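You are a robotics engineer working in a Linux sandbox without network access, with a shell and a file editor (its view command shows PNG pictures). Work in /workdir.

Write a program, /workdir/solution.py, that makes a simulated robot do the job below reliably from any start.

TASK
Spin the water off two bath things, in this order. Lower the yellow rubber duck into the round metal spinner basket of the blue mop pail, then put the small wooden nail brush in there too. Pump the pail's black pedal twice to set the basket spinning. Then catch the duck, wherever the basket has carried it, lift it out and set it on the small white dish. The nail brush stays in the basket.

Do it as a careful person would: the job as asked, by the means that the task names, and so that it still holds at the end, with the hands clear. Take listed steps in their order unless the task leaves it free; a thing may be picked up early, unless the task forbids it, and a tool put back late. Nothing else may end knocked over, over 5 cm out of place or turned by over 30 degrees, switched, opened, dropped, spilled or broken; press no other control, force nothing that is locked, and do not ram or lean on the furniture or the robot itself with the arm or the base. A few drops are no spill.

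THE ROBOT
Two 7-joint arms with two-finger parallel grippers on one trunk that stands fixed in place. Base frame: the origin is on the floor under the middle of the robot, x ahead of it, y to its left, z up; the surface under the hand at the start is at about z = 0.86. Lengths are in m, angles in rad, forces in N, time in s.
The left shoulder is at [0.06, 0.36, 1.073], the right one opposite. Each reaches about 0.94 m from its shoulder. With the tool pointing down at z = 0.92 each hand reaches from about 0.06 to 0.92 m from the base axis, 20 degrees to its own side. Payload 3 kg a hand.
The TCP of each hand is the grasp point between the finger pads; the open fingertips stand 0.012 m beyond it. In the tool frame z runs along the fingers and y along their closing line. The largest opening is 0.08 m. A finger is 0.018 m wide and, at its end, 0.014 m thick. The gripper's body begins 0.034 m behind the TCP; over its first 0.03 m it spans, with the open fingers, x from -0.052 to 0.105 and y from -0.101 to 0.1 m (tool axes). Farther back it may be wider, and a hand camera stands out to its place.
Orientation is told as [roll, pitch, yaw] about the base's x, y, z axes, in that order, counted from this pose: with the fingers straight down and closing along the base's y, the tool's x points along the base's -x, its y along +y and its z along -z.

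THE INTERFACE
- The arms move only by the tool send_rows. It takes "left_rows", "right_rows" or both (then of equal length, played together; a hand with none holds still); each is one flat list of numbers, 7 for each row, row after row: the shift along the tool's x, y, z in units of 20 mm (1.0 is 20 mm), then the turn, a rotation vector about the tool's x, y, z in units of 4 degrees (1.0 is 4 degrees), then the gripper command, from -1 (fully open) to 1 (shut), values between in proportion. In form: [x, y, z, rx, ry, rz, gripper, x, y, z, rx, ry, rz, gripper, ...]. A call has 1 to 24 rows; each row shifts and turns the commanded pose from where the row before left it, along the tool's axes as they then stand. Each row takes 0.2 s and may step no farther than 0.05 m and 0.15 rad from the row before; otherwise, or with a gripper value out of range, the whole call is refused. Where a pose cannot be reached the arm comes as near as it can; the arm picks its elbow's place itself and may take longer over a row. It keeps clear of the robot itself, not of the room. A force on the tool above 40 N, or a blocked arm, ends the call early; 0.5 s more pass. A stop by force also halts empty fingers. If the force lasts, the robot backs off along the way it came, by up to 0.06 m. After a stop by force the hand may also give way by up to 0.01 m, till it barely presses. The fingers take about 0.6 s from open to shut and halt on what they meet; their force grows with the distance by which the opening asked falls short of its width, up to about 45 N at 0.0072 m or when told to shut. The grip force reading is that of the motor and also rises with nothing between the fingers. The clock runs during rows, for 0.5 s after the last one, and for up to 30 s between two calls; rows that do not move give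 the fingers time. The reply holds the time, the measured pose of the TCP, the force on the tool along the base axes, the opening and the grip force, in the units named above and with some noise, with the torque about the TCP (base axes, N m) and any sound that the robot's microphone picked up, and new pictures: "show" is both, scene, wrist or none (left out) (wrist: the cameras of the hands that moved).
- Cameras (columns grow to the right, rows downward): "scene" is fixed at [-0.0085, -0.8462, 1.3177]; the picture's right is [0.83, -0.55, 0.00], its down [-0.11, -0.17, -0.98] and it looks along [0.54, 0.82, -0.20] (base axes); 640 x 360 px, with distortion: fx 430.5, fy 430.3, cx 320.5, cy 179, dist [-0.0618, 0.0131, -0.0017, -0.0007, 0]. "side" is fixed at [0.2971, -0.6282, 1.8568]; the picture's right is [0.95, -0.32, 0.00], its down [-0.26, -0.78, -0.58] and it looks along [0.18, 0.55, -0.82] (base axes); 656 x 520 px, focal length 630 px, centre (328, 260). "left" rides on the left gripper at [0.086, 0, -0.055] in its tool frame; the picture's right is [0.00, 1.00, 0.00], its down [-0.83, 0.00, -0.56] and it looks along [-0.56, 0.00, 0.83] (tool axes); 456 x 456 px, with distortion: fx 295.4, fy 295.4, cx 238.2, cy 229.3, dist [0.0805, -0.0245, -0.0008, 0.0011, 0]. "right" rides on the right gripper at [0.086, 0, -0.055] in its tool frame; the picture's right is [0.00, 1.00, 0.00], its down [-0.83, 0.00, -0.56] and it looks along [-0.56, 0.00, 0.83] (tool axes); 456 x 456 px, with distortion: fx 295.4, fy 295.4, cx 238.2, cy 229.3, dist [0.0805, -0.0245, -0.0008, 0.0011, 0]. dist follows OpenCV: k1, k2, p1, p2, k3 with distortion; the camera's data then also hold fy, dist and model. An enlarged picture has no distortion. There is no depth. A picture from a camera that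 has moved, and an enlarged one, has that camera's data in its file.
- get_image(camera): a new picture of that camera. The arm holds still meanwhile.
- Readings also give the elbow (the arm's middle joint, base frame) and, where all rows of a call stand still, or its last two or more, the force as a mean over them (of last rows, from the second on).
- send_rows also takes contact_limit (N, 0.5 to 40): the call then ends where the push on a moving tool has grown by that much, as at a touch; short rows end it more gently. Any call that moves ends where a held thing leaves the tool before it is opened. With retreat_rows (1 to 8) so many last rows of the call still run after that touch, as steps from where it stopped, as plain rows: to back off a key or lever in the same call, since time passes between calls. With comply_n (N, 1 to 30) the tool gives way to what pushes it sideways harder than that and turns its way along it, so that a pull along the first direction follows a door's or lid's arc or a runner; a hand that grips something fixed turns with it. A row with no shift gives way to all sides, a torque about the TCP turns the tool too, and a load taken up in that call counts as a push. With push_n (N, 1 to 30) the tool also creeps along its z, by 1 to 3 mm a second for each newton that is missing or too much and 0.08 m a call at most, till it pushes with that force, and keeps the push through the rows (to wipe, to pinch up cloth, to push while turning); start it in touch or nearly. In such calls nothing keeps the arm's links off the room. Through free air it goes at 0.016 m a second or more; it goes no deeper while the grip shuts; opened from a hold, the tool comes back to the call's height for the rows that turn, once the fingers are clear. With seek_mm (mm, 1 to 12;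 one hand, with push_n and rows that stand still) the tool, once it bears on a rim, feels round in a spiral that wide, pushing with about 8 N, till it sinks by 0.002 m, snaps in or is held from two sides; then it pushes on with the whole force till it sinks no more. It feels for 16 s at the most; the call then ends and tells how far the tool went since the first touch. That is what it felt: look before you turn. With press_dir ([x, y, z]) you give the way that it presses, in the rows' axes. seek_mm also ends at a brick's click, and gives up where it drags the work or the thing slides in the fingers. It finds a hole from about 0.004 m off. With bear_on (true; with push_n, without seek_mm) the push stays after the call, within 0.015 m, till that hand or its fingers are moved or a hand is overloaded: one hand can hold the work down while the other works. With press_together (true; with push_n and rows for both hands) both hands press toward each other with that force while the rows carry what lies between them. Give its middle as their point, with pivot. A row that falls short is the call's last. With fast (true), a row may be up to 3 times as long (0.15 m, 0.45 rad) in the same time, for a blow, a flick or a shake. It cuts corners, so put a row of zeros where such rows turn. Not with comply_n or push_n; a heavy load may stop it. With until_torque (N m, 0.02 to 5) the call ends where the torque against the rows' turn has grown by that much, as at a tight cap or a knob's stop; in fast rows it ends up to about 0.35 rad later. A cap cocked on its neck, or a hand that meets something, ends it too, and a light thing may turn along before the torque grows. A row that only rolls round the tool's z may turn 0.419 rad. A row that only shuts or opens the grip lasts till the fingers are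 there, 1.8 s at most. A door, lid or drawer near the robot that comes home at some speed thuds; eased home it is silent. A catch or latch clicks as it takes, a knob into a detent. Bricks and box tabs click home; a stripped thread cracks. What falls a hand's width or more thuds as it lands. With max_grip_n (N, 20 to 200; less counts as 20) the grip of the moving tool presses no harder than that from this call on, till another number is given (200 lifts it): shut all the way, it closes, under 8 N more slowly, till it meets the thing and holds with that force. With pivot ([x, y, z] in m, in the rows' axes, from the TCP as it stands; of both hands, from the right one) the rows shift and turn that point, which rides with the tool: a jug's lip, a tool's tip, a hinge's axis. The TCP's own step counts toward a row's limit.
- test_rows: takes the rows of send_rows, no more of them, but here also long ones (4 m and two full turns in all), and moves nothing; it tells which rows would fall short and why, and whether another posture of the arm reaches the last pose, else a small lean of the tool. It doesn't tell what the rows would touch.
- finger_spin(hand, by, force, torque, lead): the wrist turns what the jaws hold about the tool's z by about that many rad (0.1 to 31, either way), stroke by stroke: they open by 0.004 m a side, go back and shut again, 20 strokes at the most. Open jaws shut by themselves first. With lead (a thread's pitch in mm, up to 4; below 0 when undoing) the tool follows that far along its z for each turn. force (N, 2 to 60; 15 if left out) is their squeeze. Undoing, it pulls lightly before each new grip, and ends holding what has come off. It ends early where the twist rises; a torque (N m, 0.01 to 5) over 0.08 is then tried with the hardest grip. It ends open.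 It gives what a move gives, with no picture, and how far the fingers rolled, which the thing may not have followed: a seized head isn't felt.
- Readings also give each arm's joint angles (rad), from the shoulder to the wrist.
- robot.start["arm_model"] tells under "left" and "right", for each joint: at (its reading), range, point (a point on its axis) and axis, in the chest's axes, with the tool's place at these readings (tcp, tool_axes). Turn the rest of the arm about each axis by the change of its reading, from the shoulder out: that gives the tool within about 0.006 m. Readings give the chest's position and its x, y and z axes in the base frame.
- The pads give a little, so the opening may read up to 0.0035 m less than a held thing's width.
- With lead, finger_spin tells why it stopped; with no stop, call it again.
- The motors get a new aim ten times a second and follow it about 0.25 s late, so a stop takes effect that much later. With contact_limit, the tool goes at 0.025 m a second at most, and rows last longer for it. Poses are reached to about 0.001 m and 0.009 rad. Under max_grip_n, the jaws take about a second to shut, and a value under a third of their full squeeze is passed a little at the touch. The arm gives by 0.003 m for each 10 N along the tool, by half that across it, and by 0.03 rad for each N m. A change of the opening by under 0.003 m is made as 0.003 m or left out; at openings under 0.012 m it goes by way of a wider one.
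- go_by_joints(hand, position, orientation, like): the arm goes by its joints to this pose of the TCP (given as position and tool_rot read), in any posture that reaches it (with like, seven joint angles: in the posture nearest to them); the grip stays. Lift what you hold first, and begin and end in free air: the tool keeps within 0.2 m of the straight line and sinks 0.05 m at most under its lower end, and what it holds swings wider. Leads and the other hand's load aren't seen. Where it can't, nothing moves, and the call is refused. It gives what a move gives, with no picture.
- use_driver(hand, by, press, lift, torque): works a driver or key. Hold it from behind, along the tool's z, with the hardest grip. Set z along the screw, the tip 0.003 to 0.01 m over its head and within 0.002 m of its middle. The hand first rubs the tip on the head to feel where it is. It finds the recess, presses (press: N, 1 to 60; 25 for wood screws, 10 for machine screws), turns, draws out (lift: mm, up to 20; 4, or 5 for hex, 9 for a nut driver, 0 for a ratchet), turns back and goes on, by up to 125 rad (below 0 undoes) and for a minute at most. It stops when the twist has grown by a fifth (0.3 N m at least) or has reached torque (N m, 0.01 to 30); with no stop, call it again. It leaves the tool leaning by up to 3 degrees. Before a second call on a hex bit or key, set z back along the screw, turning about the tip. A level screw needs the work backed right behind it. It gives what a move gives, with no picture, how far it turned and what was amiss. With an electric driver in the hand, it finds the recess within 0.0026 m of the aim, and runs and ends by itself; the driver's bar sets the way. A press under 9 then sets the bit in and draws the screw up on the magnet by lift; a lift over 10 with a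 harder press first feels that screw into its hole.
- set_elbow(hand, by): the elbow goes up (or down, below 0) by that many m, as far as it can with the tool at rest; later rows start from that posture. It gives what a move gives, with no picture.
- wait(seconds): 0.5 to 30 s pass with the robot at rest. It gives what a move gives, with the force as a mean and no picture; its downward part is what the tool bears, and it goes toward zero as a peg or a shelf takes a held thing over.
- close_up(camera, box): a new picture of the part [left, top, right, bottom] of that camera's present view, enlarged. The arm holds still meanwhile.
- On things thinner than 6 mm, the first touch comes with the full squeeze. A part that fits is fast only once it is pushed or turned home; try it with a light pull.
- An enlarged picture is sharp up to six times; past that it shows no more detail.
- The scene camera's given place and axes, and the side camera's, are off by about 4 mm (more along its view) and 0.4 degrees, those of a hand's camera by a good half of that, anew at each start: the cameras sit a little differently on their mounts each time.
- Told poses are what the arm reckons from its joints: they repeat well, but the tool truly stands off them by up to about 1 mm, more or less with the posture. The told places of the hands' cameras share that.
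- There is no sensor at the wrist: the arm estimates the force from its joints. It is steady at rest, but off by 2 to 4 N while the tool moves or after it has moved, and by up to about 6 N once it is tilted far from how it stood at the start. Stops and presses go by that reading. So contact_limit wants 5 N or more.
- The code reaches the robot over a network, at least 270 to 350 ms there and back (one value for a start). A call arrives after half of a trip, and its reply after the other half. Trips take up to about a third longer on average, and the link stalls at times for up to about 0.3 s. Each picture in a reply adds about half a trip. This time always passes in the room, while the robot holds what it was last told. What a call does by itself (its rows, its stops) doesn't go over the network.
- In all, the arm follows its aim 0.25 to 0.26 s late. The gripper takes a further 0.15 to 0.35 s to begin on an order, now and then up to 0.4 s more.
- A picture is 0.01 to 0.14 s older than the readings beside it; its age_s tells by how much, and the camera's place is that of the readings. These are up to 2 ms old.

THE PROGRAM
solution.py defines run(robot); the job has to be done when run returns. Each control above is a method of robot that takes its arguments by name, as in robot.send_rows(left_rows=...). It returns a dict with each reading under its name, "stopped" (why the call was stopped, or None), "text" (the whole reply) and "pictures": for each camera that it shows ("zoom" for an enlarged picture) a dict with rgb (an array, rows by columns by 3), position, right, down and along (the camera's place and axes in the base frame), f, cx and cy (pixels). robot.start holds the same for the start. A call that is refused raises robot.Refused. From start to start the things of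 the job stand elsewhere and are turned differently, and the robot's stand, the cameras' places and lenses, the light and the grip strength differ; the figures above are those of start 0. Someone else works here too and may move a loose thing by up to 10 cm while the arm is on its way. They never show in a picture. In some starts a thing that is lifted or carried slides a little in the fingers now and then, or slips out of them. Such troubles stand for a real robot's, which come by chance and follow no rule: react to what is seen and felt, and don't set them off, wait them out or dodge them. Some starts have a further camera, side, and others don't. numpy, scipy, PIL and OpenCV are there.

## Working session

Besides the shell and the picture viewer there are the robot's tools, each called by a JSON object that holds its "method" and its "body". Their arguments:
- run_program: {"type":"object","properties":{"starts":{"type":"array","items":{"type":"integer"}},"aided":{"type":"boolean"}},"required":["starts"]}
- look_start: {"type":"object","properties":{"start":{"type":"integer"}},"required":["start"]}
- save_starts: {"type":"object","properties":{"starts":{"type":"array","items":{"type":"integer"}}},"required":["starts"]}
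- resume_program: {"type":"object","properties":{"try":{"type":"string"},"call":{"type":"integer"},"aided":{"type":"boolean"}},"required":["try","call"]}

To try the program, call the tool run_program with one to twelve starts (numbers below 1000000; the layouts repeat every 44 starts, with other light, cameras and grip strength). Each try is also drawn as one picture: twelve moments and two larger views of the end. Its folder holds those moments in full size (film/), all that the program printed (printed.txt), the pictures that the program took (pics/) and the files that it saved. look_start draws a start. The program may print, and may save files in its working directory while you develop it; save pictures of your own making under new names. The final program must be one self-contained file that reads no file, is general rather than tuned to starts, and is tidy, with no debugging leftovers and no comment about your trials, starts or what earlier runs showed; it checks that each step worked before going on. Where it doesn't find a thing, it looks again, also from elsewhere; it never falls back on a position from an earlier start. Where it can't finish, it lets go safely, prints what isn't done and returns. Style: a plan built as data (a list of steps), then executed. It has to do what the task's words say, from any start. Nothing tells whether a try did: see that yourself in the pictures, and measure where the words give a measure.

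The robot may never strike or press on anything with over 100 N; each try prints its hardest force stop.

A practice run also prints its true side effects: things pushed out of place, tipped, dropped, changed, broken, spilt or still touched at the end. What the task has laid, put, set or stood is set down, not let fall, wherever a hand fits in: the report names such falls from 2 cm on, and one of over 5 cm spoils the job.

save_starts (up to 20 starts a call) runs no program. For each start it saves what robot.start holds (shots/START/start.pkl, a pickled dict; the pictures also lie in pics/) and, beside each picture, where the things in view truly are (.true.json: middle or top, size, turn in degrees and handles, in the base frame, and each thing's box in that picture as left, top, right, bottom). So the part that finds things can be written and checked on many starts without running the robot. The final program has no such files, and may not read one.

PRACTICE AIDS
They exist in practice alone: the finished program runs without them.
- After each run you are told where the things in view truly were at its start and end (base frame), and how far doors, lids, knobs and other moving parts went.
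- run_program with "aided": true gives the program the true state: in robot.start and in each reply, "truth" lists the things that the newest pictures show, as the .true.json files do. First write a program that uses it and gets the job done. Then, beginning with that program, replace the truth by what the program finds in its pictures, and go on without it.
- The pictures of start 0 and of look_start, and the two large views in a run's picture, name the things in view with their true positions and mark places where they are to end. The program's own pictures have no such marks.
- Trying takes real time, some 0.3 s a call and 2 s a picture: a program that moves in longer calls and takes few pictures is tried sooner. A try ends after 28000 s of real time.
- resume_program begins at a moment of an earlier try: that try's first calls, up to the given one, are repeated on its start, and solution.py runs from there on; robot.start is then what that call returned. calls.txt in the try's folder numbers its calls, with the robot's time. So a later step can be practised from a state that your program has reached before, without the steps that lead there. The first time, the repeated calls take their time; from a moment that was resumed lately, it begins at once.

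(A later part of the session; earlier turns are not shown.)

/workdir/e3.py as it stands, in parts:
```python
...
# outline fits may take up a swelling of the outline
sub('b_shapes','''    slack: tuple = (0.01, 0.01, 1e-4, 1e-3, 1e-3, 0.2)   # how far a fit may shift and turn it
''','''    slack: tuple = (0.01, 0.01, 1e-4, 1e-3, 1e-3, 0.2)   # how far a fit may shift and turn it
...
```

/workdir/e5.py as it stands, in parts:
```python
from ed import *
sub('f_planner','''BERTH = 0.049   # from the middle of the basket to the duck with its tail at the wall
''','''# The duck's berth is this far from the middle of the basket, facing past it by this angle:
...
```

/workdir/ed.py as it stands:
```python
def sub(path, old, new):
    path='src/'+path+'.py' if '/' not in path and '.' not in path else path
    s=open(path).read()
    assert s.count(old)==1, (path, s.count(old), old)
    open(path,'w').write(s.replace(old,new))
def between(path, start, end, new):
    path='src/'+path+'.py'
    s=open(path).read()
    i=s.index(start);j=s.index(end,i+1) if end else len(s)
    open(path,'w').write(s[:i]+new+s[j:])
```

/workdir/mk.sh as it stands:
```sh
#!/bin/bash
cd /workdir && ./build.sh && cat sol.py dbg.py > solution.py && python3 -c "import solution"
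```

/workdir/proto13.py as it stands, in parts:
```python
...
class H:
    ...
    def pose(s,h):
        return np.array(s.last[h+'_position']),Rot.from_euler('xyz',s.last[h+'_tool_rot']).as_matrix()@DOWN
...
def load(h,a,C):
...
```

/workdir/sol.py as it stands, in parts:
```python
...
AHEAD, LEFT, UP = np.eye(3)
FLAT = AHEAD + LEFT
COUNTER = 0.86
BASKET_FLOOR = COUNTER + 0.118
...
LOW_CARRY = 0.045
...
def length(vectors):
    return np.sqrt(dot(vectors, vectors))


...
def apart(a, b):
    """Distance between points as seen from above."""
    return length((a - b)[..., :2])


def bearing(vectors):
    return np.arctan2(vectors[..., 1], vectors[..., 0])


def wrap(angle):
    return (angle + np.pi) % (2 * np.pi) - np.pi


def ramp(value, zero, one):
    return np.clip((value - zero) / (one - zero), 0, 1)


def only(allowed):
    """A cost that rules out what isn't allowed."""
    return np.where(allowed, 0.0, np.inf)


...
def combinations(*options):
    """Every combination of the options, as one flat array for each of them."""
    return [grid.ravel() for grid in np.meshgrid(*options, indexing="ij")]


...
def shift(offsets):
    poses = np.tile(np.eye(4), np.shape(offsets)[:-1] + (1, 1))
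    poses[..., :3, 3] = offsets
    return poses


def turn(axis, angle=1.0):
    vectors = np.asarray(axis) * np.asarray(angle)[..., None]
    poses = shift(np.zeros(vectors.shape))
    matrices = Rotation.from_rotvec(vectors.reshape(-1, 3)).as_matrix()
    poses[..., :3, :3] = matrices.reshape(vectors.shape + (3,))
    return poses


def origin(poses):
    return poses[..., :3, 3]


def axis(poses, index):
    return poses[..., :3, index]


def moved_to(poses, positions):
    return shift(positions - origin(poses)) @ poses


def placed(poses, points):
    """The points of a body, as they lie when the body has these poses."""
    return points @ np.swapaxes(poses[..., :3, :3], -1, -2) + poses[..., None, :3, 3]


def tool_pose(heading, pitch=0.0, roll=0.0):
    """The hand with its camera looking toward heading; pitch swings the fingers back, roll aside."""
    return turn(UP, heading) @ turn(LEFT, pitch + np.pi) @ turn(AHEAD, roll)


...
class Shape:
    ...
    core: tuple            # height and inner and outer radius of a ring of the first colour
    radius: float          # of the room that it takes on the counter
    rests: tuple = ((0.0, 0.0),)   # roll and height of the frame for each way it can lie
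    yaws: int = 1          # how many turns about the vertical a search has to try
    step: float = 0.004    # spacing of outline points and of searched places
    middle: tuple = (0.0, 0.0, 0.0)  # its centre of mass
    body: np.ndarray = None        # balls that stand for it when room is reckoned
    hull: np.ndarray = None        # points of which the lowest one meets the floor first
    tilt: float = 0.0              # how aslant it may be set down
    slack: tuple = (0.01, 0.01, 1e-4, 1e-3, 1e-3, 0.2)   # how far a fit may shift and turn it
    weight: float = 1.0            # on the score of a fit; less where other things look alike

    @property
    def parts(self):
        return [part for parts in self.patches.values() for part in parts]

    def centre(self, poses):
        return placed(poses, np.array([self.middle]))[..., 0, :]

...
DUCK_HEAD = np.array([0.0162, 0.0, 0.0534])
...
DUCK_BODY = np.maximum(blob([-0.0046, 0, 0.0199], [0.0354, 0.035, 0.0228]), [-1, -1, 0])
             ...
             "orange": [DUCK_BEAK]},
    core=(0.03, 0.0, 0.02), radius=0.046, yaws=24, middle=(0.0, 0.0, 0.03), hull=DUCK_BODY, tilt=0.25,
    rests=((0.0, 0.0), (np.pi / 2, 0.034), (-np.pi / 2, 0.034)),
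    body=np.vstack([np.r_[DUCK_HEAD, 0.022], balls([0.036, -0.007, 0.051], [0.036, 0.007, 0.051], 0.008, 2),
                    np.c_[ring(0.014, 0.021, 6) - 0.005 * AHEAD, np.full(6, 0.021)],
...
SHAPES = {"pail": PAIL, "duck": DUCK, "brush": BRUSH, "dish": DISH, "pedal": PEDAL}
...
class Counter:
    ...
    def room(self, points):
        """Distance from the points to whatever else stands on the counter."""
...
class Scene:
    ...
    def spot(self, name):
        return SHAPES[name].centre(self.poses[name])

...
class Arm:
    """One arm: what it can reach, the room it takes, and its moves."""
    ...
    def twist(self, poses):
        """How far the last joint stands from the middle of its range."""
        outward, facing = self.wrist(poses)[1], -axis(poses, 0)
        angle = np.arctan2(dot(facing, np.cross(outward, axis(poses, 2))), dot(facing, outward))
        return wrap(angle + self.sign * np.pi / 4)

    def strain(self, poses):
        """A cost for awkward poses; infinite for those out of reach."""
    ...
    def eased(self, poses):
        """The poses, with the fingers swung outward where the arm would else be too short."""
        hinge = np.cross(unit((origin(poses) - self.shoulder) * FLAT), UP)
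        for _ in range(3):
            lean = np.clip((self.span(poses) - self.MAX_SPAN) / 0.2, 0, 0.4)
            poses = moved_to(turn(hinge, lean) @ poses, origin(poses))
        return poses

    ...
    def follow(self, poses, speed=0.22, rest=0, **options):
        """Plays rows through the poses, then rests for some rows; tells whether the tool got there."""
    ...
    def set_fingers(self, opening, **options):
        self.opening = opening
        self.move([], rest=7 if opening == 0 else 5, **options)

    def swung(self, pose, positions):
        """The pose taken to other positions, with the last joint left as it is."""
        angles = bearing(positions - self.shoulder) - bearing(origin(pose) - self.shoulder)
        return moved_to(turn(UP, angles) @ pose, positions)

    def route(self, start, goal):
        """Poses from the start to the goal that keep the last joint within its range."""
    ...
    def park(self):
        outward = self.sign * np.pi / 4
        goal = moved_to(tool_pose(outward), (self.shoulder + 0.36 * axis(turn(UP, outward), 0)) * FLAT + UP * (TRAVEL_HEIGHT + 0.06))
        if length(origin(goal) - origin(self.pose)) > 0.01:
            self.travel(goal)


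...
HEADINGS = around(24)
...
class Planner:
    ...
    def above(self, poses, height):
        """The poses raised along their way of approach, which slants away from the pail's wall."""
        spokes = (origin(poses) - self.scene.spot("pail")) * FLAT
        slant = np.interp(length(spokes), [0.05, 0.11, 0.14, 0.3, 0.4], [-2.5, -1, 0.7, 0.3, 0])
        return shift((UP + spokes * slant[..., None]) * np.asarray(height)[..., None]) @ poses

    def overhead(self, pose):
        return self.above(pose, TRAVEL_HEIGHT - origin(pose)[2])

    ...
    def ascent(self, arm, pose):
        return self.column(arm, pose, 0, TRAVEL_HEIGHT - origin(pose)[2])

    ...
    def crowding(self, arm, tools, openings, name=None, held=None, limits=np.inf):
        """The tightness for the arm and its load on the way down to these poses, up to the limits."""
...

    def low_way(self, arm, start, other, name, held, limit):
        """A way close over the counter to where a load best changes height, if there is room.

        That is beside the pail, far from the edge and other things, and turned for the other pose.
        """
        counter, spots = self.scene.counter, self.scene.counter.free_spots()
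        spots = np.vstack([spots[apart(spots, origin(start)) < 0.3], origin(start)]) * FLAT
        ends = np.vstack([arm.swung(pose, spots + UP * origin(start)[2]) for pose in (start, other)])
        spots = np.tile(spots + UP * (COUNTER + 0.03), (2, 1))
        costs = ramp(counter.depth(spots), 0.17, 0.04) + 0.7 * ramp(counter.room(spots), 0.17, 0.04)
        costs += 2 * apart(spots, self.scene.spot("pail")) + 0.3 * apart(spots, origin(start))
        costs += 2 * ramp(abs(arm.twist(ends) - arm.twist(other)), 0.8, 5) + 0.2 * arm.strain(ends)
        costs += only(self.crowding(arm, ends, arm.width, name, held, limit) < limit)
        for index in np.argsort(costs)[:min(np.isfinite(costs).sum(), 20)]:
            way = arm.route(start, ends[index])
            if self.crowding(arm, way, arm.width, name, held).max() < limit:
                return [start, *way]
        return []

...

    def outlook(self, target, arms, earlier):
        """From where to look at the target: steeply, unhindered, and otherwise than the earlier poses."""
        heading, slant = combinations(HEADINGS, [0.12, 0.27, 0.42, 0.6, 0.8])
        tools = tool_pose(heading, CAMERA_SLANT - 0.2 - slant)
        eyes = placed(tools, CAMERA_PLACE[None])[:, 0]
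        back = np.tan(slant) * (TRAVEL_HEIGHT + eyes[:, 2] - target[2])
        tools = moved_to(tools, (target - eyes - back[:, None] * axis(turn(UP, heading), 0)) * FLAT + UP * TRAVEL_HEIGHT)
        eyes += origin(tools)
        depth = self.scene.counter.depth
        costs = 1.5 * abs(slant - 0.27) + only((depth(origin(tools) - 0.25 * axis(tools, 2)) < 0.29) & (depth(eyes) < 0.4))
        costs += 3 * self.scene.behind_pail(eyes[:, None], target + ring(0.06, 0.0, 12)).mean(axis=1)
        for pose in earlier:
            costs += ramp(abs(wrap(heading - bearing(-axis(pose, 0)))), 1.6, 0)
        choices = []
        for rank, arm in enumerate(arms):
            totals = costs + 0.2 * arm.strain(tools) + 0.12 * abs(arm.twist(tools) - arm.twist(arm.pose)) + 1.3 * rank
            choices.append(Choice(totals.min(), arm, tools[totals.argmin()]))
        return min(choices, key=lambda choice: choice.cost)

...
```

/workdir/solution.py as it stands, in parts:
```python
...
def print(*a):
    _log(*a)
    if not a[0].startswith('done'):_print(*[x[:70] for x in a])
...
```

```bash
cd /workdir && for r in 030_start3 030_start54 030_start49; do echo == $r; cut -c1-200 runs/$r/log.txt | grep "fingers\|STOP\|TEXT heard\|haul\|MOVE\|  off\|in hand\|NOTE duck" | grep -v "fingers (0.0[1-9]"| head -40; done
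```

```text
== 030_start3
  20.0 #5   off left [2.4 1.  3.1] 0.006 span 0.471 tw 0.79 [-1.002, -0.613, 0.154, 2.18, 0.089, 1.562, -0.094] [-0.5, -0.1, -0.2]
  64.8 #14 NOTE duck (0.731 0.173 0.860) yaw -92 up 1.00 ERR 0.5 -1.4 -0.5 yaw -2 tilt 0 score 0.56 edge 0 0.147
  64.8 #14 MOVE ('duck', 'pail') left c0.3 (0.730 0.157 0.917) head 88 lean 0.15 span 0.61 tw 2.6 op 0.071 aside None held [-0.024 -0.     0.054] 6.7s
  96.0 #19  fingers (0.0,) 0.0413 29.6
  98.0 #20  in hand 0.52 duck (0.730 0.174 0.885) yaw -89 up 1.00 ERR -0.2 -0.7 0.0 yaw -0 tilt 0 held [-0.0238  0.0011  0.0545]
  98.0 #20  haul 42:d0.16,r0.26,z0.96 16:d0.13,r0.02,z1.19 0.0s
 111.6 #23   STOP stopped in row 11 (left hand): the held thing left the tool; the commanded pose is now the measured one
 111.6 #23   TEXT heard: thud
 111.6 #23   off left [ 19.3 171.7  -0.3] 0.200 span 0.704 tw -2.22 [-0.293, 0.66, 1.129, 1.293, -0.728, 1.211, -2.695] [-0.6, 0.3, 0.3]
 114.1 #24   TEXT heard: thud
== 030_start54
  28.9 #7   off left [-0.4  0.  -4.4] 0.007 span 0.470 tw 0.79 [0.098, -0.789, -0.571, 2.185, -0.389, 1.649, 0.424] [-0.8, -0.2, -2.9]
  68.3 #14 NOTE duck (0.599 0.123 0.860) yaw -179 up 1.00 ERR 1.0 -0.3 -0.5 yaw 2 tilt 0 score 0.62 edge 0 0.139
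  68.3 #14 MOVE ('duck', 'pail') left c0.1 (0.583 0.122 0.917) head 1 lean 0.00 span 0.49 tw 1.2 op 0.071 aside None held [-0.016 -0.     0.057] 4.8s
 118.4 #25 NOTE duck (0.648 0.189 0.860) yaw 176 up 1.00 ERR 0.5 0.2 -0.5 yaw -2 tilt 0 score 0.49 edge 0 0.139
 118.4 #25 MOVE ('duck', 'pail') left c0.2 (0.632 0.190 0.917) head 11 lean 0.00 span 0.51 tw 1.3 op 0.071 aside None held [-0.016 -0.004  0.057] 0.5s
 142.2 #30  fingers (0.0,) 0.0413 41.3
 144.2 #31  in hand 0.62 duck (0.647 0.189 0.885) yaw 177 up 1.00 ERR -0.1 -0.1 0.1 yaw -2 tilt 3 held [-0.0135 -0.004   0.0579]
 144.2 #31  haul 18:d0.17,r0.25,z0.96 17:d0.12,r0.02,z1.19 0.0s
 153.5 #33  in hand 0.53 duck (0.505 -0.223 1.131) yaw 31 up 1.00 ERR 0.6 0.2 -0.3 yaw -1 tilt 5 held [-0.0123 -0.0039  0.0582]
 153.5 #33  haul 4:d0.12,r0.02,z1.19 0.0s
 165.3 #37   STOP stopped in row 1 (left hand): the force on the tool changed by as much as was asked; the commanded pose now li
 165.3 #37   off left [0.6 1.4 7.3] 0.008 span 0.667 tw -0.65 [0.85, 0.639, 0.098, 1.213, -0.058, 1.299, -1.415] [-1.3, -1.1, -0.9]
 177.9 #42 NOTE duck (0.493 -0.229 0.978) yaw 32 up 1.00 ERR -0.1 -0.0 -0.5 yaw 1 tilt 0 score 0.59 edge 0 0.140
 187.6 #44 MOVE ('brush', 'pail') right c2.6 (0.579 -0.004 0.893) head 126 lean 0.45 span 0.55 tw 0.7 op 0.080 aside None held [ 0.015 -0.007  0.025] 1.2s
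 208.6 #48   off right [ 3.5 -1.8 -0.2] 0.006 span 0.649 tw 0.86 [0.784, 0.342, -0.028, 1.339, -0.436, 1.529, -1.403] [-2.1, -0.1, 1.2]
 227.2 #52  fingers (0.0,) 0.0332 42.2
 229.5 #53  in hand 0.41 brush (0.598 -0.020 0.902) yaw -47 up 1.00 ERR -16.1 17.1 0.0 yaw -4 tilt 0 held [ 0.0159 -0.0034  0.0249]
 229.5 #53  haul 5:d0.17,r0.28,z0.94 18:d0.14,r0.02,z1.19 0.0s
 236.5 #55  in hand 0.30 brush (0.535 -0.191 1.165) yaw -53 up 0.90 ERR -12.9 16.5 12.0 yaw -5 tilt 27 held [ 0.0159 -0.0031  0.025 ]
 236.5 #55  haul 4:d0.14,r0.02,z1.19 0.0s
 260.0 #64 NOTE duck (0.492 -0.228 0.978) yaw 29 up 1.00 ERR 0.4 0.3 -0.5 yaw -1 tilt 0 score 0.61 edge 0 0.140
 290.8 #71   off right [ 0.5 -3.2  7.5] 0.005 span 0.407 tw 1.05 [0.211, 0.08, -0.466, 2.395, 0.464, 0.806, -2.171] [-2.7, -5.1, 16.3]
 292.4 #72   off right [-0.4  3.1 -7.5] 0.003 span 0.424 tw 1.00 [0.208, -0.066, -0.461, 2.361, 0.319, 0.944, -2.025] [-1.1, 0.4, 1.4]
 294.3 #73   off right [ 0.9 -1.1  7.7] 0.006 span 0.407 tw 1.05 [0.199, 0.08, -0.452, 2.391, 0.464, 0.81, -2.171] [-5.8, 0.0, 18.8]
 295.9 #74   off right [-0.8  1.6 -8. ] 0.009 span 0.424 tw 1.00 [0.194, -0.065, -0.45, 2.36, 0.314, 0.946, -2.025] [-1.5, -0.5, 0.0]
 313.6 #80 NOTE duck (0.582 -0.223 0.978) yaw 161 up 1.00 ERR -0.2 -0.7 -0.5 yaw -1 tilt 0 score 0.52 edge 0 0.140
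 313.6 #80 NOTE duck (0.582 -0.223 0.978) yaw 161 up 1.00 ERR -0.1 -0.8 -0.5 yaw -1 tilt 0 score 0.51 edge 0 0.140
 313.6 #80 MOVE ('duck', 'dish') left c0.8 (0.566 -0.217 1.035) head -19 lean 0.15 span 0.67 tw 1.3 op 0.071 aside None held [-0.008 -0.     0.059] 1.1s
 343.4 #86  fingers (0.0,) 0.0413 41.3
 345.5 #87  in hand 0.56 duck (0.579 -0.221 1.002) yaw 163 up 1.00 ERR -0.2 0.4 -0.3 yaw 0 tilt 1 held [-0.0071  0.0004  0.0594]
 345.5 #87  haul 22:d0.17,r0.31,z0.97 25:d0.08,r0.60,z0.97 0.0s
 350.0 #88   STOP stopped in row 16 (left hand): the held thing left the tool; the commanded pose is now the measured one
 350.0 #88   TEXT heard: thud
 350.0 #88   off left [  2.1  17.4 194.9] 0.009 span 0.446 tw 1.34 [0.403, -0.131, 0.051, 2.033, -0.08, 1.063, 0.559] [-0.8, -0.5, -2.1]
 360.9 #92 NOTE duck (0.517 0.233 0.860) yaw 64 up 1.00 ERR 1.0 0.8 -0.5 yaw -0 tilt 0 score 0.61 edge 0 0.140
 360.9 #92 MOVE ('duck', 'dish') left c0.0 (0.524 0.247 0.917) head -101 lean 0.00 span 0.39 tw -0.7 op 0.071 aside None held [-0.016 -0.004  0.057] 0.4s
 382.6 #97  fingers (0.0,) 0.041 41.1
 384.9 #98  in hand 0.61 duck (0.516 0.233 0.885) yaw 61 up 1.00 ERR 0.2 1.1 -1.0 yaw -1 tilt 1 held [-0.0154 -0.005   0.0575]
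 384.9 #98  haul 9:d0.09,r0.60,z0.97 0.0s
 388.2 #99  in hand 0.58 duck (0.463 0.387 0.909) yaw 28 up 1.00 ERR 0.4 1.1 -0.9 yaw -1 tilt 0 held [-0.0156 -0.0051  0.0574]
== 030_start49
  38.3 #10   off right [ 1.5 -2.8  1. ] 0.010 span 0.676 tw 0.49 [0.442, 0.475, -0.51, 1.157, 0.11, 1.588, -1.321] [-0.5, -1.9, -1.7]
  78.2 #19 NOTE duck (0.819 0.156 0.860) yaw 170 up 1.00 ERR 0.7 1.4 -0.5 yaw 3 tilt 0 score 0.55 edge 0 0.150
  78.2 #19 MOVE ('duck', 'pail') left c0.7 (0.801 0.160 0.917) head 170 lean 0.60 span 0.58 tw -2.2 op 0.071 aside None held [-0.017  0.     0.057] 3.9s
 108.5 #25  fingers (0.0,) 0.0415 39.9
 110.7 #26  in hand 0.38 duck (0.817 0.158 0.885) yaw 168 up 1.00 ERR -1.1 1.5 -0.8 yaw 2 tilt 0 held [-0.0186  0.0009  0.0568]
 110.7 #26  haul 4:d0.16,r0.30,z0.96 18:d0.17,r0.02,z1.19 0.0s
 117.5 #28  in hand 0.35 duck (0.760 -0.110 1.131) yaw 162 up 0.99 ERR -0.8 0.7 -2.6 yaw -0 tilt 2 held [-0.0185  0.0006  0.0568]
 117.5 #28  haul 4:d0.17,r0.02,z1.19 0.0s
 138.9 #37 NOTE duck (0.775 -0.112 0.978) yaw 160 up 1.00 ERR -0.5 0.1 -0.5 yaw -2 tilt 0 score 0.44 edge 0 0.150
 150.3 #39 MOVE ('brush', 'pail') left c0.8 (0.670 0.351 0.893) head -159 lean 0.15 span 0.55 tw -2.0 op 0.058 aside None held [-0.029  0.     0.021] 2.2s
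 175.1 #44  fingers (0.0,) 0.0352 39.8
 177.2 #45  in hand 0.41 brush (0.640 0.339 0.902) yaw -158 up 1.00 ERR 1.1 1.0 0.0 yaw 1 tilt 0 held [-0.0296  0.0006  0.0205]
 177.2 #45  haul 6:d0.16,r0.30,z0.94 18:d0.13,r0.02,z1.19 0.0s
 184.2 #47  in hand 0.29 brush (0.697 -0.091 1.160) yaw 167 up 0.86 ERR 0.6 0.1 1.7 yaw 1 tilt 33 held [-0.0289  0.0005  0.0213]
 184.2 #47  haul 4:d0.13,r0.02,z1.19 0.0s
 195.8 #51   STOP stopped in row 2 (left hand): the force on the tool changed by as much as was asked; the commanded pose now li
 195.8 #51   off left [0.7 0.8 5.2] 0.009 span 0.662 tw -1.99 [0.604, 0.658, 0.037, 1.253, -0.154, 0.96, -2.707] [0.3, 0.8, 1.6]
 205.2 #56 NOTE duck (0.774 -0.113 0.978) yaw 159 up 1.00 ERR -0.2 0.1 -0.5 yaw -2 tilt 0 score 0.43 edge 0 0.150
 252.2 #66   off right [ 0.7 -4.6  8.5] 0.006 span 0.585 tw 0.83 [0.079, 0.548, -0.147, 1.691, 0.466, 0.972, -1.894] [-5.3, -4.9, 13.8]
 253.9 #67   off right [-0.6  4.4 -9.8] 0.011 span 0.596 tw 0.80 [0.091, 0.464, -0.154, 1.655, 0.408, 1.084, -1.826] [1.3, 1.7, -0.9]
 255.7 #68   off right [ 1.  -2.  11.2] 0.011 span 0.585 tw 0.83 [0.094, 0.546, -0.164, 1.688, 0.48, 0.979, -1.899] [-4.4, -4.6, 14.0]
 256.7 #69   off right [1.3 2.2 2.8] 0.008 span 0.585 tw 0.83 [0.096, 0.555, -0.161, 1.689, 0.476, 0.969, -1.904] [-2.7, -0.7, 19.9]
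 258.4 #70   off right [ -1.    0.8 -12.8] 0.013 span 0.596 tw 0.80 [0.099, 0.469, -0.173, 1.653, 0.422, 1.091, -1.829] [0.8, -1.3, -0.9]
 275.8 #76 NOTE duck (0.756 -0.050 0.978) yaw -111 up 1.00 ERR -0.2 0.1 -0.5 yaw 1 tilt 0 score 0.43 edge 0 0.149
 275.8 #76 NOTE duck (0.756 -0.050 0.978) yaw -111 up 1.00 ERR -0.2 0.1 -0.5 yaw 1 tilt 0 score 0.43 edge 0 0.149
 275.8 #76 MOVE ('duck', 'dish') left c2.9 (0.749 -0.068 1.034) head -156 lean 0.62 span 0.70 tw -1.2 op 0.076 aside None held [-0.021 -0.006  0.056] 2.4s
 308.3 #81   off left [1.4 0.8 2.6] 0.007 span 0.705 tw -1.21 [0.518, 0.78, 0.396, 0.81, -0.965, 1.351, -1.724] [-0.1, 1.0, -0.5]
 321.2 #85  fingers (0.0,) 0.0413 38.9
 323.3 #86   off left [ 0.8  0.4 -3.2] 0.008 span 0.708 tw -1.26 [0.67, 0.915, 0.035, 0.815, -0.653, 1.325, -1.847] [-0.4, 1.2, -1.1]
 323.3 #86  in hand 0.34 duck (0.759 -0.057 0.999) yaw -109 up 1.00 ERR -0.3 1.2 0.3 yaw 13 tilt 2 held [-0.0204 -0.0001  0.0561]
 323.3 #86  haul 22:d0.16,r0.33,z0.97 11:d0.14,r0.61,z0.97 0.1s
 332.4 #88  in hand 0.41 duck (0.732 0.522 0.908) yaw -129 up 1.00 ERR -0.7 0.8 0.6 yaw 12 tilt 8 held [-0.0209  0.0014  0.0559]
 332.4 #88  haul 2:d0.14,r0.61,z0.97 0.0s
 339.6 #92   STOP stopped in row 2 (left hand): the force on the tool changed by as much as was asked; the commanded pose now li
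 339.6 #92   off left [-0.  -0.6  3.6] 0.000 span 0.484 tw -2.34 [-0.03, 0.463, -0.295, 2.037, -1.023, 0.028, -2.285] [-0.5, 1.2, 1.6]
 352.6 #97 NOTE duck (0.733 0.527 0.864) yaw -139 up 1.00 ERR 0.0 1.4 -0.5 yaw -0 tilt 0 score 0.54 edge 0 0.149
```

```bash
cd /workdir && cat > bounce_tail.py <<'EOF'

def truth(rep,name):
    tr=rep.get('truth');tr=tr['things'] if isinstance(tr,dict) else tr
    for x in tr or []:
        if x['name']==name and 'yaw' in x:return x
def run(robot):
    name='rubber duck'
    rng=np.random.default_rng(int(abs(robot.start['left_position'][0])*1e4))
    arm=Arm(robot,'left');other=Arm(robot,'right');other.park()
    tr=robot.start['truth'];tr=tr['things'] if isinstance(tr,dict) else tr
    pail=np.array([x for x in tr if x['name']=='mop spinner basket' and 'top' in x][0]['top'])
    x=truth(robot.start,name)
    out=open('log.txt','w')
    for k in range(20):
        for _ in range(3):
            c=np.array(x['centre']);yaw=np.radians(x['yaw'])
            head=shift(c*FLAT+UP*(c[2]-0.0375))@turn(UP,yaw)@shift(DUCK_HEAD)
            cands=moved_to(tool_pose(yaw+np.array([0,np.pi])),origin(head)+0.004*UP)
            r=apart(origin(head),pail)
            tool=cands[np.argmin(arm.strain(cands))]
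            arm.opening=0.075
            arm.follow([shift(UP*(1.13-origin(arm.pose)[2]))@arm.pose])
            arm.follow(arm.route(arm.pose,shift(UP*0.2)@tool),rest=1,show='wrist');x=truth(arm.reply,name) or x
            if length(np.array(x['centre'])-c)<0.003:break
        if not arm.follow([tool],speed=0.1,rest=1):print('blocked');break
        arm.set_fingers(0.0,max_grip_n=20)
        held=np.linalg.inv(tool)@head@shift(-DUCK_HEAD)
        h=[0.12,0.18,0.25][k%3]
        face=[np.pi/2,-np.pi/2][(k//3)%2]
        tilt=rng.normal(0,0.1,2)
        duck=shift(np.array([pail[0]+0.03,pail[1]+0.33,COUNTER+h]))@turn(UP,face)@turn(np.r_[tilt,0])
        goal=duck@np.linalg.inv(held)
        if arm.strain(goal)==np.inf:
            duck=shift(origin(duck))@turn(UP,face+np.pi)@turn(np.r_[tilt,0]);goal=duck@np.linalg.inv(held)
        arm.follow([shift(UP*0.1)@tool],speed=0.1)
        ok=arm.follow(arm.route(arm.pose,goal),rest=2)
        duck=arm.pose@held
        arm.set_fingers(0.07)
        robot.wait(seconds=3)
        arm.follow([shift(UP*(1.2-origin(arm.pose)[2]))@arm.pose],rest=1,show='both')
        x=truth(arm.reply,name) or truth(robot.get_image(camera='side'),name)
        if not x:print('lost',k,h,tilt.round(2),np.degrees(bearing(axis(duck,0))).round());break
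        d=(np.array(x['centre'])-placed(duck,np.array([[0,0,0.0375]]))[0])[:2];f=bearing(axis(duck,0))
        print('h %.2f face %4.0f tilt %5.2f %5.2f ok %d -> fwd %6.3f left %6.3f turned %4.0f tilt %s'%(h,np.degrees(f),*tilt,ok,d@[np.cos(f),np.sin(f)],d@[-np.sin(f),np.cos(f)],np.degrees(wrap(np.radians(x['yaw'])-f)),x['tilt']),file=out,flush=True)
        if x['centre'][2]<0.8 or x['tilt']>30 or apart(np.array(x['centre']),pail)<0.19:print('stop',x['centre']);break
EOF
cat sol.py bounce_tail.py > solution.py && python3 -c "import solution"
```

```text
(no output)
```

{"method": "run_program", "body": {"starts": [51,58], "aided": true}}

```text
start 51: the program ran to its end; ended at 123 s after 46 calls; force stops 0; side effects: accu tipped; accu was pushed out of place; rubber duck was dropped, not set down; picture: runs/031_start51/film.png
truly, at the start (base frame, m): rubber duck middle [0.541, 0.068, 0.898], turned 100.0 degrees; mop spinner basket top [0.48, -0.15, 0.978], turned 1.0 degrees; nail brush middle [0.393, 0.065, 0.877], turned -87.0 degrees; mop pail pedal middle [0.48, -0.367, 0.956], turned to -0.0 degrees (shut 0.0, open 42.0); tablet dish middle [0.531, 0.428, 0.867], turned 28.0 degrees; toothbrush button middle [0.658, 0.22, 0.945], slid to -0.0 (shut 0.0, open 0.004); toothbrush button middle [0.658, 0.15, 0.945], slid to -0.0 (shut 0.0, open 0.004); electric toothbrush middle [0.675, 0.22, 0.966], turned -90.0 degrees; electric toothbrush middle [0.675, 0.15, 0.966], turned -90.0 degrees; mop spinner basket middle [0.48, -0.15, 1.001], turned to 1.3 degrees (shut 0.0, open 360.0); rechargeable battery middle [0.67, 0.06, 0.884], turned -90.0 degrees
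truly, at the end (base frame, m): rubber duck middle [0.46, 0.256, 0.892], turned 40.0 degrees; mop spinner basket top [0.48, -0.15, 0.978], turned 1.0 degrees; nail brush middle [0.39, 0.061, 0.877], turned -83.0 degrees; mop pail pedal middle [0.48, -0.367, 0.956], turned to -0.0 degrees (shut 0.0, open 42.0); tablet dish middle [0.531, 0.428, 0.867], turned 28.0 degrees; toothbrush button middle [0.658, 0.15, 0.945], slid to -0.0 (shut 0.0, open 0.004); toothbrush button middle [0.658, 0.22, 0.945], slid to -0.0 (shut 0.0, open 0.004); electric toothbrush middle [0.675, 0.15, 0.966], turned -90.0 degrees; electric toothbrush middle [0.675, 0.22, 0.966], turned -90.0 degrees; mop spinner basket middle [0.48, -0.15, 1.001], turned to 1.3 degrees (shut 0.0, open 360.0); rechargeable battery middle [0.67, 0.005, 0.884], turned -92.0 degrees; retainer cup middle [0.67, 0.33, 0.888], turned -90.0 degrees; steriliser start button middle [0.766, 0.325, 0.923], slid to -0.0 (shut 0.0, open 0.004); rechargeable battery middle [0.727, 0.005, 0.867], turned -133.0 degrees; spin mop pail middle [0.48, -0.16, 0.98], turned 0.0 degrees; small jug middle [0.498, -0.793, 0.908], turned -150.0 degrees
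truly, parts that move: mop pail pedal turns from 0 (shut) to 42 (open) degrees: -0 at the start, -0 to -0 on the way, -0 at the end; toothbrush button slides from 0 (shut) to 4 (open) mm: -0 at the start, -0 to -0 on the way, -0 at the end; mop spinner basket turns from 0 (shut) to 360 (open) degrees: 1.3 at the start, 1.3 to 1.3 on the way, 1.3 at the end; steriliser start button slides from 0 (shut) to 4 (open) mm: -0 at the start, -0 to -0 on the way, -0 at the end; charger contact bridge turns from 0 (shut) to 115 (open) degrees: 115 at the start, 115 to 115 on the way, 115 at the end; nail polish drawer slides from 0 (shut) to 370 (open) mm: 0 at the start, 0 to 0 on the way, 0 at the end; brush washer switch slides from 0 (shut) to 14 (open) mm: 0 at the start, 0 to 0 on the way, 0 at the end; brush washer disc turns from 0 (shut) to 360 (open) degrees: -0 at the start, -0 to -0 on the way, -0 at the end
stop [0.46, 0.256, 0.892]

start 58: the program ran to its end; ended at 136 s after 49 calls; force stops 0; side effects: accu tipped; accu was pushed out of place; mop pail is still touched; rubber duck was dropped, not set down; rubber duck was let fall 18 cm into its place; picture: runs/031_start58/film.png
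truly, at the start (base frame, m): rubber duck middle [0.542, 0.062, 0.898], turned 96.0 degrees; mop spinner basket top [0.48, -0.15, 0.978], turned 1.0 degrees; nail brush middle [0.375, 0.119, 0.877], turned -76.0 degrees; mop pail pedal middle [0.48, -0.367, 0.956], turned to -0.0 degrees (shut 0.0, open 42.0); tablet dish middle [0.414, 0.369, 0.867], turned -10.0 degrees; mop spinner basket middle [0.48, -0.15, 1.001], turned to 1.3 degrees (shut 0.0, open 360.0); spin mop pail middle [0.48, -0.16, 0.98], turned 0.0 degrees
truly, at the end (base frame, m): rubber duck middle [0.623, 0.046, 0.898], turned 7.0 degrees; mop spinner basket top [0.48, -0.15, 0.978], turned 1.0 degrees; nail brush middle [0.375, 0.119, 0.877], turned -76.0 degrees; mop pail pedal middle [0.48, -0.367, 0.956], turned to -0.0 degrees (shut 0.0, open 42.0); tablet dish middle [0.414, 0.369, 0.867], turned -10.0 degrees; rechargeable battery middle [0.67, 0.005, 0.884], turned -90.0 degrees; rechargeable battery middle [0.71, 0.019, 0.867], turned -132.0 degrees; toothbrush button middle [0.658, 0.15, 0.945], slid to -0.0 (shut 0.0, open 0.004); electric toothbrush middle [0.675, 0.15, 0.966], turned -90.0 degrees; toothbrush button middle [0.658, 0.22, 0.945], slid to -0.0 (shut 0.0, open 0.004); electric toothbrush middle [0.675, 0.22, 0.966], turned -90.0 degrees; powder brush middle [0.65, -0.129, 0.875], turned -90.0 degrees; battery charger middle [0.83, 0.03, 0.893], turned -90.0 degrees; brush washer switch middle [0.782, -0.123, 0.896], slid to 0.0 (shut 0.0, open 0.014); toothbrush charger middle [0.833, 0.185, 0.884], turned -90.0 degrees; charger contact bridge middle [0.881, 0.03, 0.951], turned to 115.0 degrees (shut 0.0, open 115.0)
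truly, parts that move: mop pail pedal turns from 0 (shut) to 42 (open) degrees: -0 at the start, -0 to -0 on the way, -0 at the end; mop spinner basket turns from 0 (shut) to 360 (open) degrees: 1.3 at the start, 1.3 to 1.3 on the way, 1.3 at the end; toothbrush button slides from 0 (shut) to 4 (open) mm: -0 at the start, -0 to -0 on the way, -0 at the end; steriliser start button slides from 0 (shut) to 4 (open) mm: -0 at the start, -0 to -0 on the way, -0 at the end; nail polish drawer slides from 0 (shut) to 370 (open) mm: 0 at the start, 0 to 0 on the way, 0 at the end; charger contact bridge turns from 0 (shut) to 115 (open) degrees: 115 at the start, 115 to 115 on the way, 115 at the end; brush washer switch slides from 0 (shut) to 14 (open) mm: 0 at the start, 0 to 0 on the way, 0 at the end; steriliser lid turns from 0 (shut) to 100 (open) degrees: -0 at the start, -0 to -0 on the way, -0 at the end
blocked
```

```bash
cd /workdir && cat runs/031_start51/log.txt runs/031_start58/log.txt; cp sol.py solution.py
```

```text
h 0.12 face   91 tilt  0.14  0.12 ok 1 -> fwd  0.085 left  0.101 turned  101 tilt 0
h 0.18 face   90 tilt  0.15 -0.11 ok 1 -> fwd  0.105 left  0.149 turned   77 tilt 0
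h 0.25 face  -90 tilt  0.16 -0.03 ok 1 -> fwd  0.137 left  0.179 turned  -63 tilt 17
h 0.12 face  -90 tilt  0.03  0.09 ok 1 -> fwd  0.037 left -0.023 turned  -27 tilt 0
h 0.18 face  -90 tilt -0.10  0.13 ok 1 -> fwd -0.080 left -0.054 turned  130 tilt 92
h 0.12 face   90 tilt -0.06 -0.05 ok 1 -> fwd  0.095 left  0.006 turned   15 tilt 0
h 0.18 face   90 tilt -0.02  0.01 ok 1 -> fwd  0.231 left  0.004 turned   76 tilt 0
h 0.25 face   90 tilt  0.05 -0.02 ok 1 -> fwd  0.217 left -0.022 turned  148 tilt 0
h 0.12 face  -89 tilt -0.20 -0.13 ok 1 -> fwd  0.105 left  0.011 turned  -29 tilt 0
h 0.18 face  -90 tilt  0.05  0.00 ok 1 -> fwd  0.133 left  0.115 turned   97 tilt 0
```

```bash
cd /workdir && python3 - <<'EOF'
from ed import *
between('f_planner',"    def low_way(","    def outlook(",'''    def low_way(self, arm, start, name, held, limit):
        """A way close over the counter to where a load best changes height, if there is room.

        That is close beside the pail, with the load so turned that it would stay
        clear of the edge and of other things if it fell.
        """
        counter, pail, shape = self.scene.counter, self.scene.spot("pail"), SHAPES[name]
        along = np.cross(UP, counter.inward)
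        along *= np.sign((origin(start) - pail) @ along)
        angle, aside, depth = combinations(HEADINGS, [0.2, 0.22, 0.245, 0.27, 0.31], [0.11, 0.14, 0.17])
        spots = pail + np.outer(aside, along) + np.outer(depth - counter.depth(pail), counter.inward)
        ends = arm.eased(moved_to(turn(UP, angle) @ start, spots * FLAT + UP * origin(start)[2]))
        ends = np.vstack([ends, start[None]])
        costs = 3 * apart(origin(ends), pail) + 0.05 * abs(arm.twist(ends) - arm.twist(start))
        for height in (0.08, 0.2):
            tools = arm.eased(self.above(ends, height))
            landing = shape.centre(tools @ held) + (tools @ held)[:, :3, :3] @ shape.bounce
            landing = landing * FLAT + UP * (COUNTER + 0.03)
            costs += ramp(counter.depth(landing), 0.16, 0.02) + 0.7 * ramp(counter.room(landing), 0.15, 0.02)
            costs += 0.5 * ramp(apart(landing, pail), 0.2, 0.14) + only(abs(arm.twist(tools)) < arm.MAX_TWIST)
        costs += only(self.crowding(arm, ends, arm.width, name, held, limit) < limit)
        costs += 0.2 * arm.strain(ends) + 2 * length(axis(ends @ held, 2) - axis(start @ held, 2))
        for index in np.argsort(costs)[:min(np.isfinite(costs).sum(), 60)]:
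            way = arm.route(start, ends[index])
            if self.crowding(arm, way, arm.width, name, held).max() < limit:
                return [start, *way]
        return []

    def haul(self, arm, goal, name, held):
        """The legs of a way that brings a load to above the goal, high only to pass the pail's rim."""
        def in_pail(pose):
            return self.scene.in_pail(origin(pose))

        def on_counter(pose):
            return origin(pose)[2] < BASKET_FLOOR + 0.02 and not in_pail(pose)

        low_goal, outset, finish = self.above(goal, LOW_CARRY), [], []
        if on_counter(arm.pose):
            start = self.above(arm.pose, COUNTER + LOW_CARRY - placed(arm.pose @ held, SHAPES[name].hull)[:, 2].min())
            limit = 0.4 + min(self.crowding(arm, start[None], arm.width, name, held)[0], 1.1)
            direct = [start, *arm.route(start, low_goal)]
            if on_counter(goal) and self.crowding(arm, np.array(direct), arm.width, name, held).max() < limit:
                return [direct]
            outset = self.low_way(arm, start, name, held, limit)
        if on_counter(goal):
            limit = 0.4 + min(self.crowding(arm, low_goal[None], arm.width, name, held)[0], 1.1)
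            finish = self.low_way(arm, low_goal, name, held, limit)[::-1]
        up = self.ascent(arm, outset[-1] if outset else arm.pose)
        down = [*self.ascent(arm, finish[0])[::-1], finish[0]] if finish else [self.overhead(goal)]
        # The hand does its turning over the basket, which would catch the load.
        outer, inner = sorted((up[-1], down[0]), key=in_pail)
        via = arm.swung(outer, origin(inner)) if in_pail(inner) != in_pail(outer) else up[-1]
        aloft = [*up, up[-1], *arm.route(up[-1], via), *arm.route(via, down[0]), *arm.eased(np.array(down))]
        return [leg for leg in (outset, aloft, finish[1:]) if leg]

''')
sub('b_shapes',"""    tilt: float = 0.0              # how aslant it may be set down
""","""    tilt: float = 0.0              # how aslant it may be set down
    bounce: tuple = (0.0, 0.0, 0.0)  # how far it rolls on along its own axes after a fall
""")
sub('b_shapes',"hull=DUCK_BODY, tilt=0.25,\n","hull=DUCK_BODY, tilt=0.25,\n    bounce=(0.18, 0.0, -0.6),\n")
EOF
./mk.sh; cat t16.py
```

```text
import sys,time,os,lib
from sol import *
class R:pass
def tpose(name,t):
    k={'pail':'basket'}.get(name,name);x=t[k]
    if name=='pail':return shift(np.array(x['top'])*FLAT+UP*COUNTER)
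    if name=='pedal':return shift(np.array(t['basket']['top'])*FLAT+UP*COUNTER)@turn(UP,bearing(np.array(x['axis']))-np.pi/2)
    p=shift(np.array(x['centre'])*FLAT+UP*(COUNTER+SHAPES[name].rests[0][1]))@turn(UP,np.radians(x['yaw']))
    return p
def desc(c):
    a=c.arm;lean=np.arccos(min(1,-c.tool[2,2]))
    return f"{a.side[0]} c{c.cost:4.1f} lean{lean:4.2f} sp{a.span(c.tool):.2f} tw{a.twist(c.tool):4.1f}"
def setup(s):
    d,t=lib.load(s)
    r=R();r.start=d;job=Job(r);sc=job.scene
    for n in SHAPES:sc.note(n,tpose(n,t))
    c=sc.counter;c.inward=np.array(t['pedal']['axis'],float);c.edge=sc.spot('pail')@c.inward-0.14
    c.revise=lambda:None;dd=c.depth(c.cells);c.levels[:]=np.where((dd>0)&(dd<0.31),0,9);c.field=None;c.clean=c.levels==0
    return job,t
def carry(job,name,place):
    sc,pl=job.scene,job.planner;out=''
    for i in range(4):
        t0=time.time()
        try:g,aside=pl.next_move(name,place)
        except Setback as e:return out+f' FAIL {e}'
        held=np.linalg.inv(g.tool)@g.thing
        st=pl.setting(g,name,0.054,place,aside)
        a=g.arm;a.pose=pl.above(g.tool,0.025);a.width=0.04;t1=time.time();legs=pl.haul(a,st.tool,name,held)
        def rows(l):
            l=np.array(l);return len(l)
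        hs='legs '+'/'.join('%d%s'%(len(l),'H' if max(origin(np.array(l))[:,2])>1.1 else '') for l in legs)
        for l in legs:
            l=np.array(l)
            if origin(l)[:,2].max()>1.1:hs+=' '+' '.join('d%.2f r%.2f z%.2f'%(sc.counter.depth(origin(p)),apart(origin(p),sc.spot('pail')),origin(p)[2]) for p in (l[0],l[-1]) if not sc.in_pail(origin(p)))
        out+=' {%s %.1fs}'%(hs,time.time()-t1)
        skew=np.degrees(wrap(2*(bearing(axis(g.tool,0))-bearing(axis(sc.poses[name],0))))/2)
        out+=f' [{"aside " if aside else ""}{desc(g)} sk{skew:3.0f} > {desc(st)} {time.time()-t0:.1f}s]'
        th=st.thing;fl=sc.floor_under(SHAPES[name],origin(th))
        sc.note(name,shift(origin(th)*FLAT+UP*(fl+SHAPES[name].rests[0][1]))@turn(UP,bearing(axis(th,0))))
        if aside:pl.relays.append((name,place))
        if not aside:
            if place=='pail':
                v=sc.spot('pail')-origin(th);lv,pc=hanging(SHAPES[name],held,BASKET_FLOOR)
                out+=f" r{apart(origin(th),sc.spot('pail')):.3f} f{np.degrees(wrap(bearing(axis(th,0))-bearing(v))):.0f} fall{origin(th)[2]-origin(sc.poses[name])[2]:.3f}"
            return out
    return out+' LOOP'
if __name__=='__main__':
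  for s in [int(x) for x in sys.argv[1:]]:
    job,t=setup(s);sc=job.scene
    print(s,'duck ',carry(job,'duck','pail'))
    print(s,'brush',carry(job,'brush','pail'))
    if os.environ.get('SHORT'):continue
    try:print(s,'pedal',desc(job.planner.pedal_press()))
    except Setback as e:print(s,'pedal FAIL',e)
    c=shift(sc.spot('pail'));rot=c@turn(UP,s*1.7)@np.linalg.inv(c)
    for n in GRIPS:sc.poses[n]=rot@sc.poses[n]
    print(s,'out  ',carry(job,'duck','dish'),flush=True)
```

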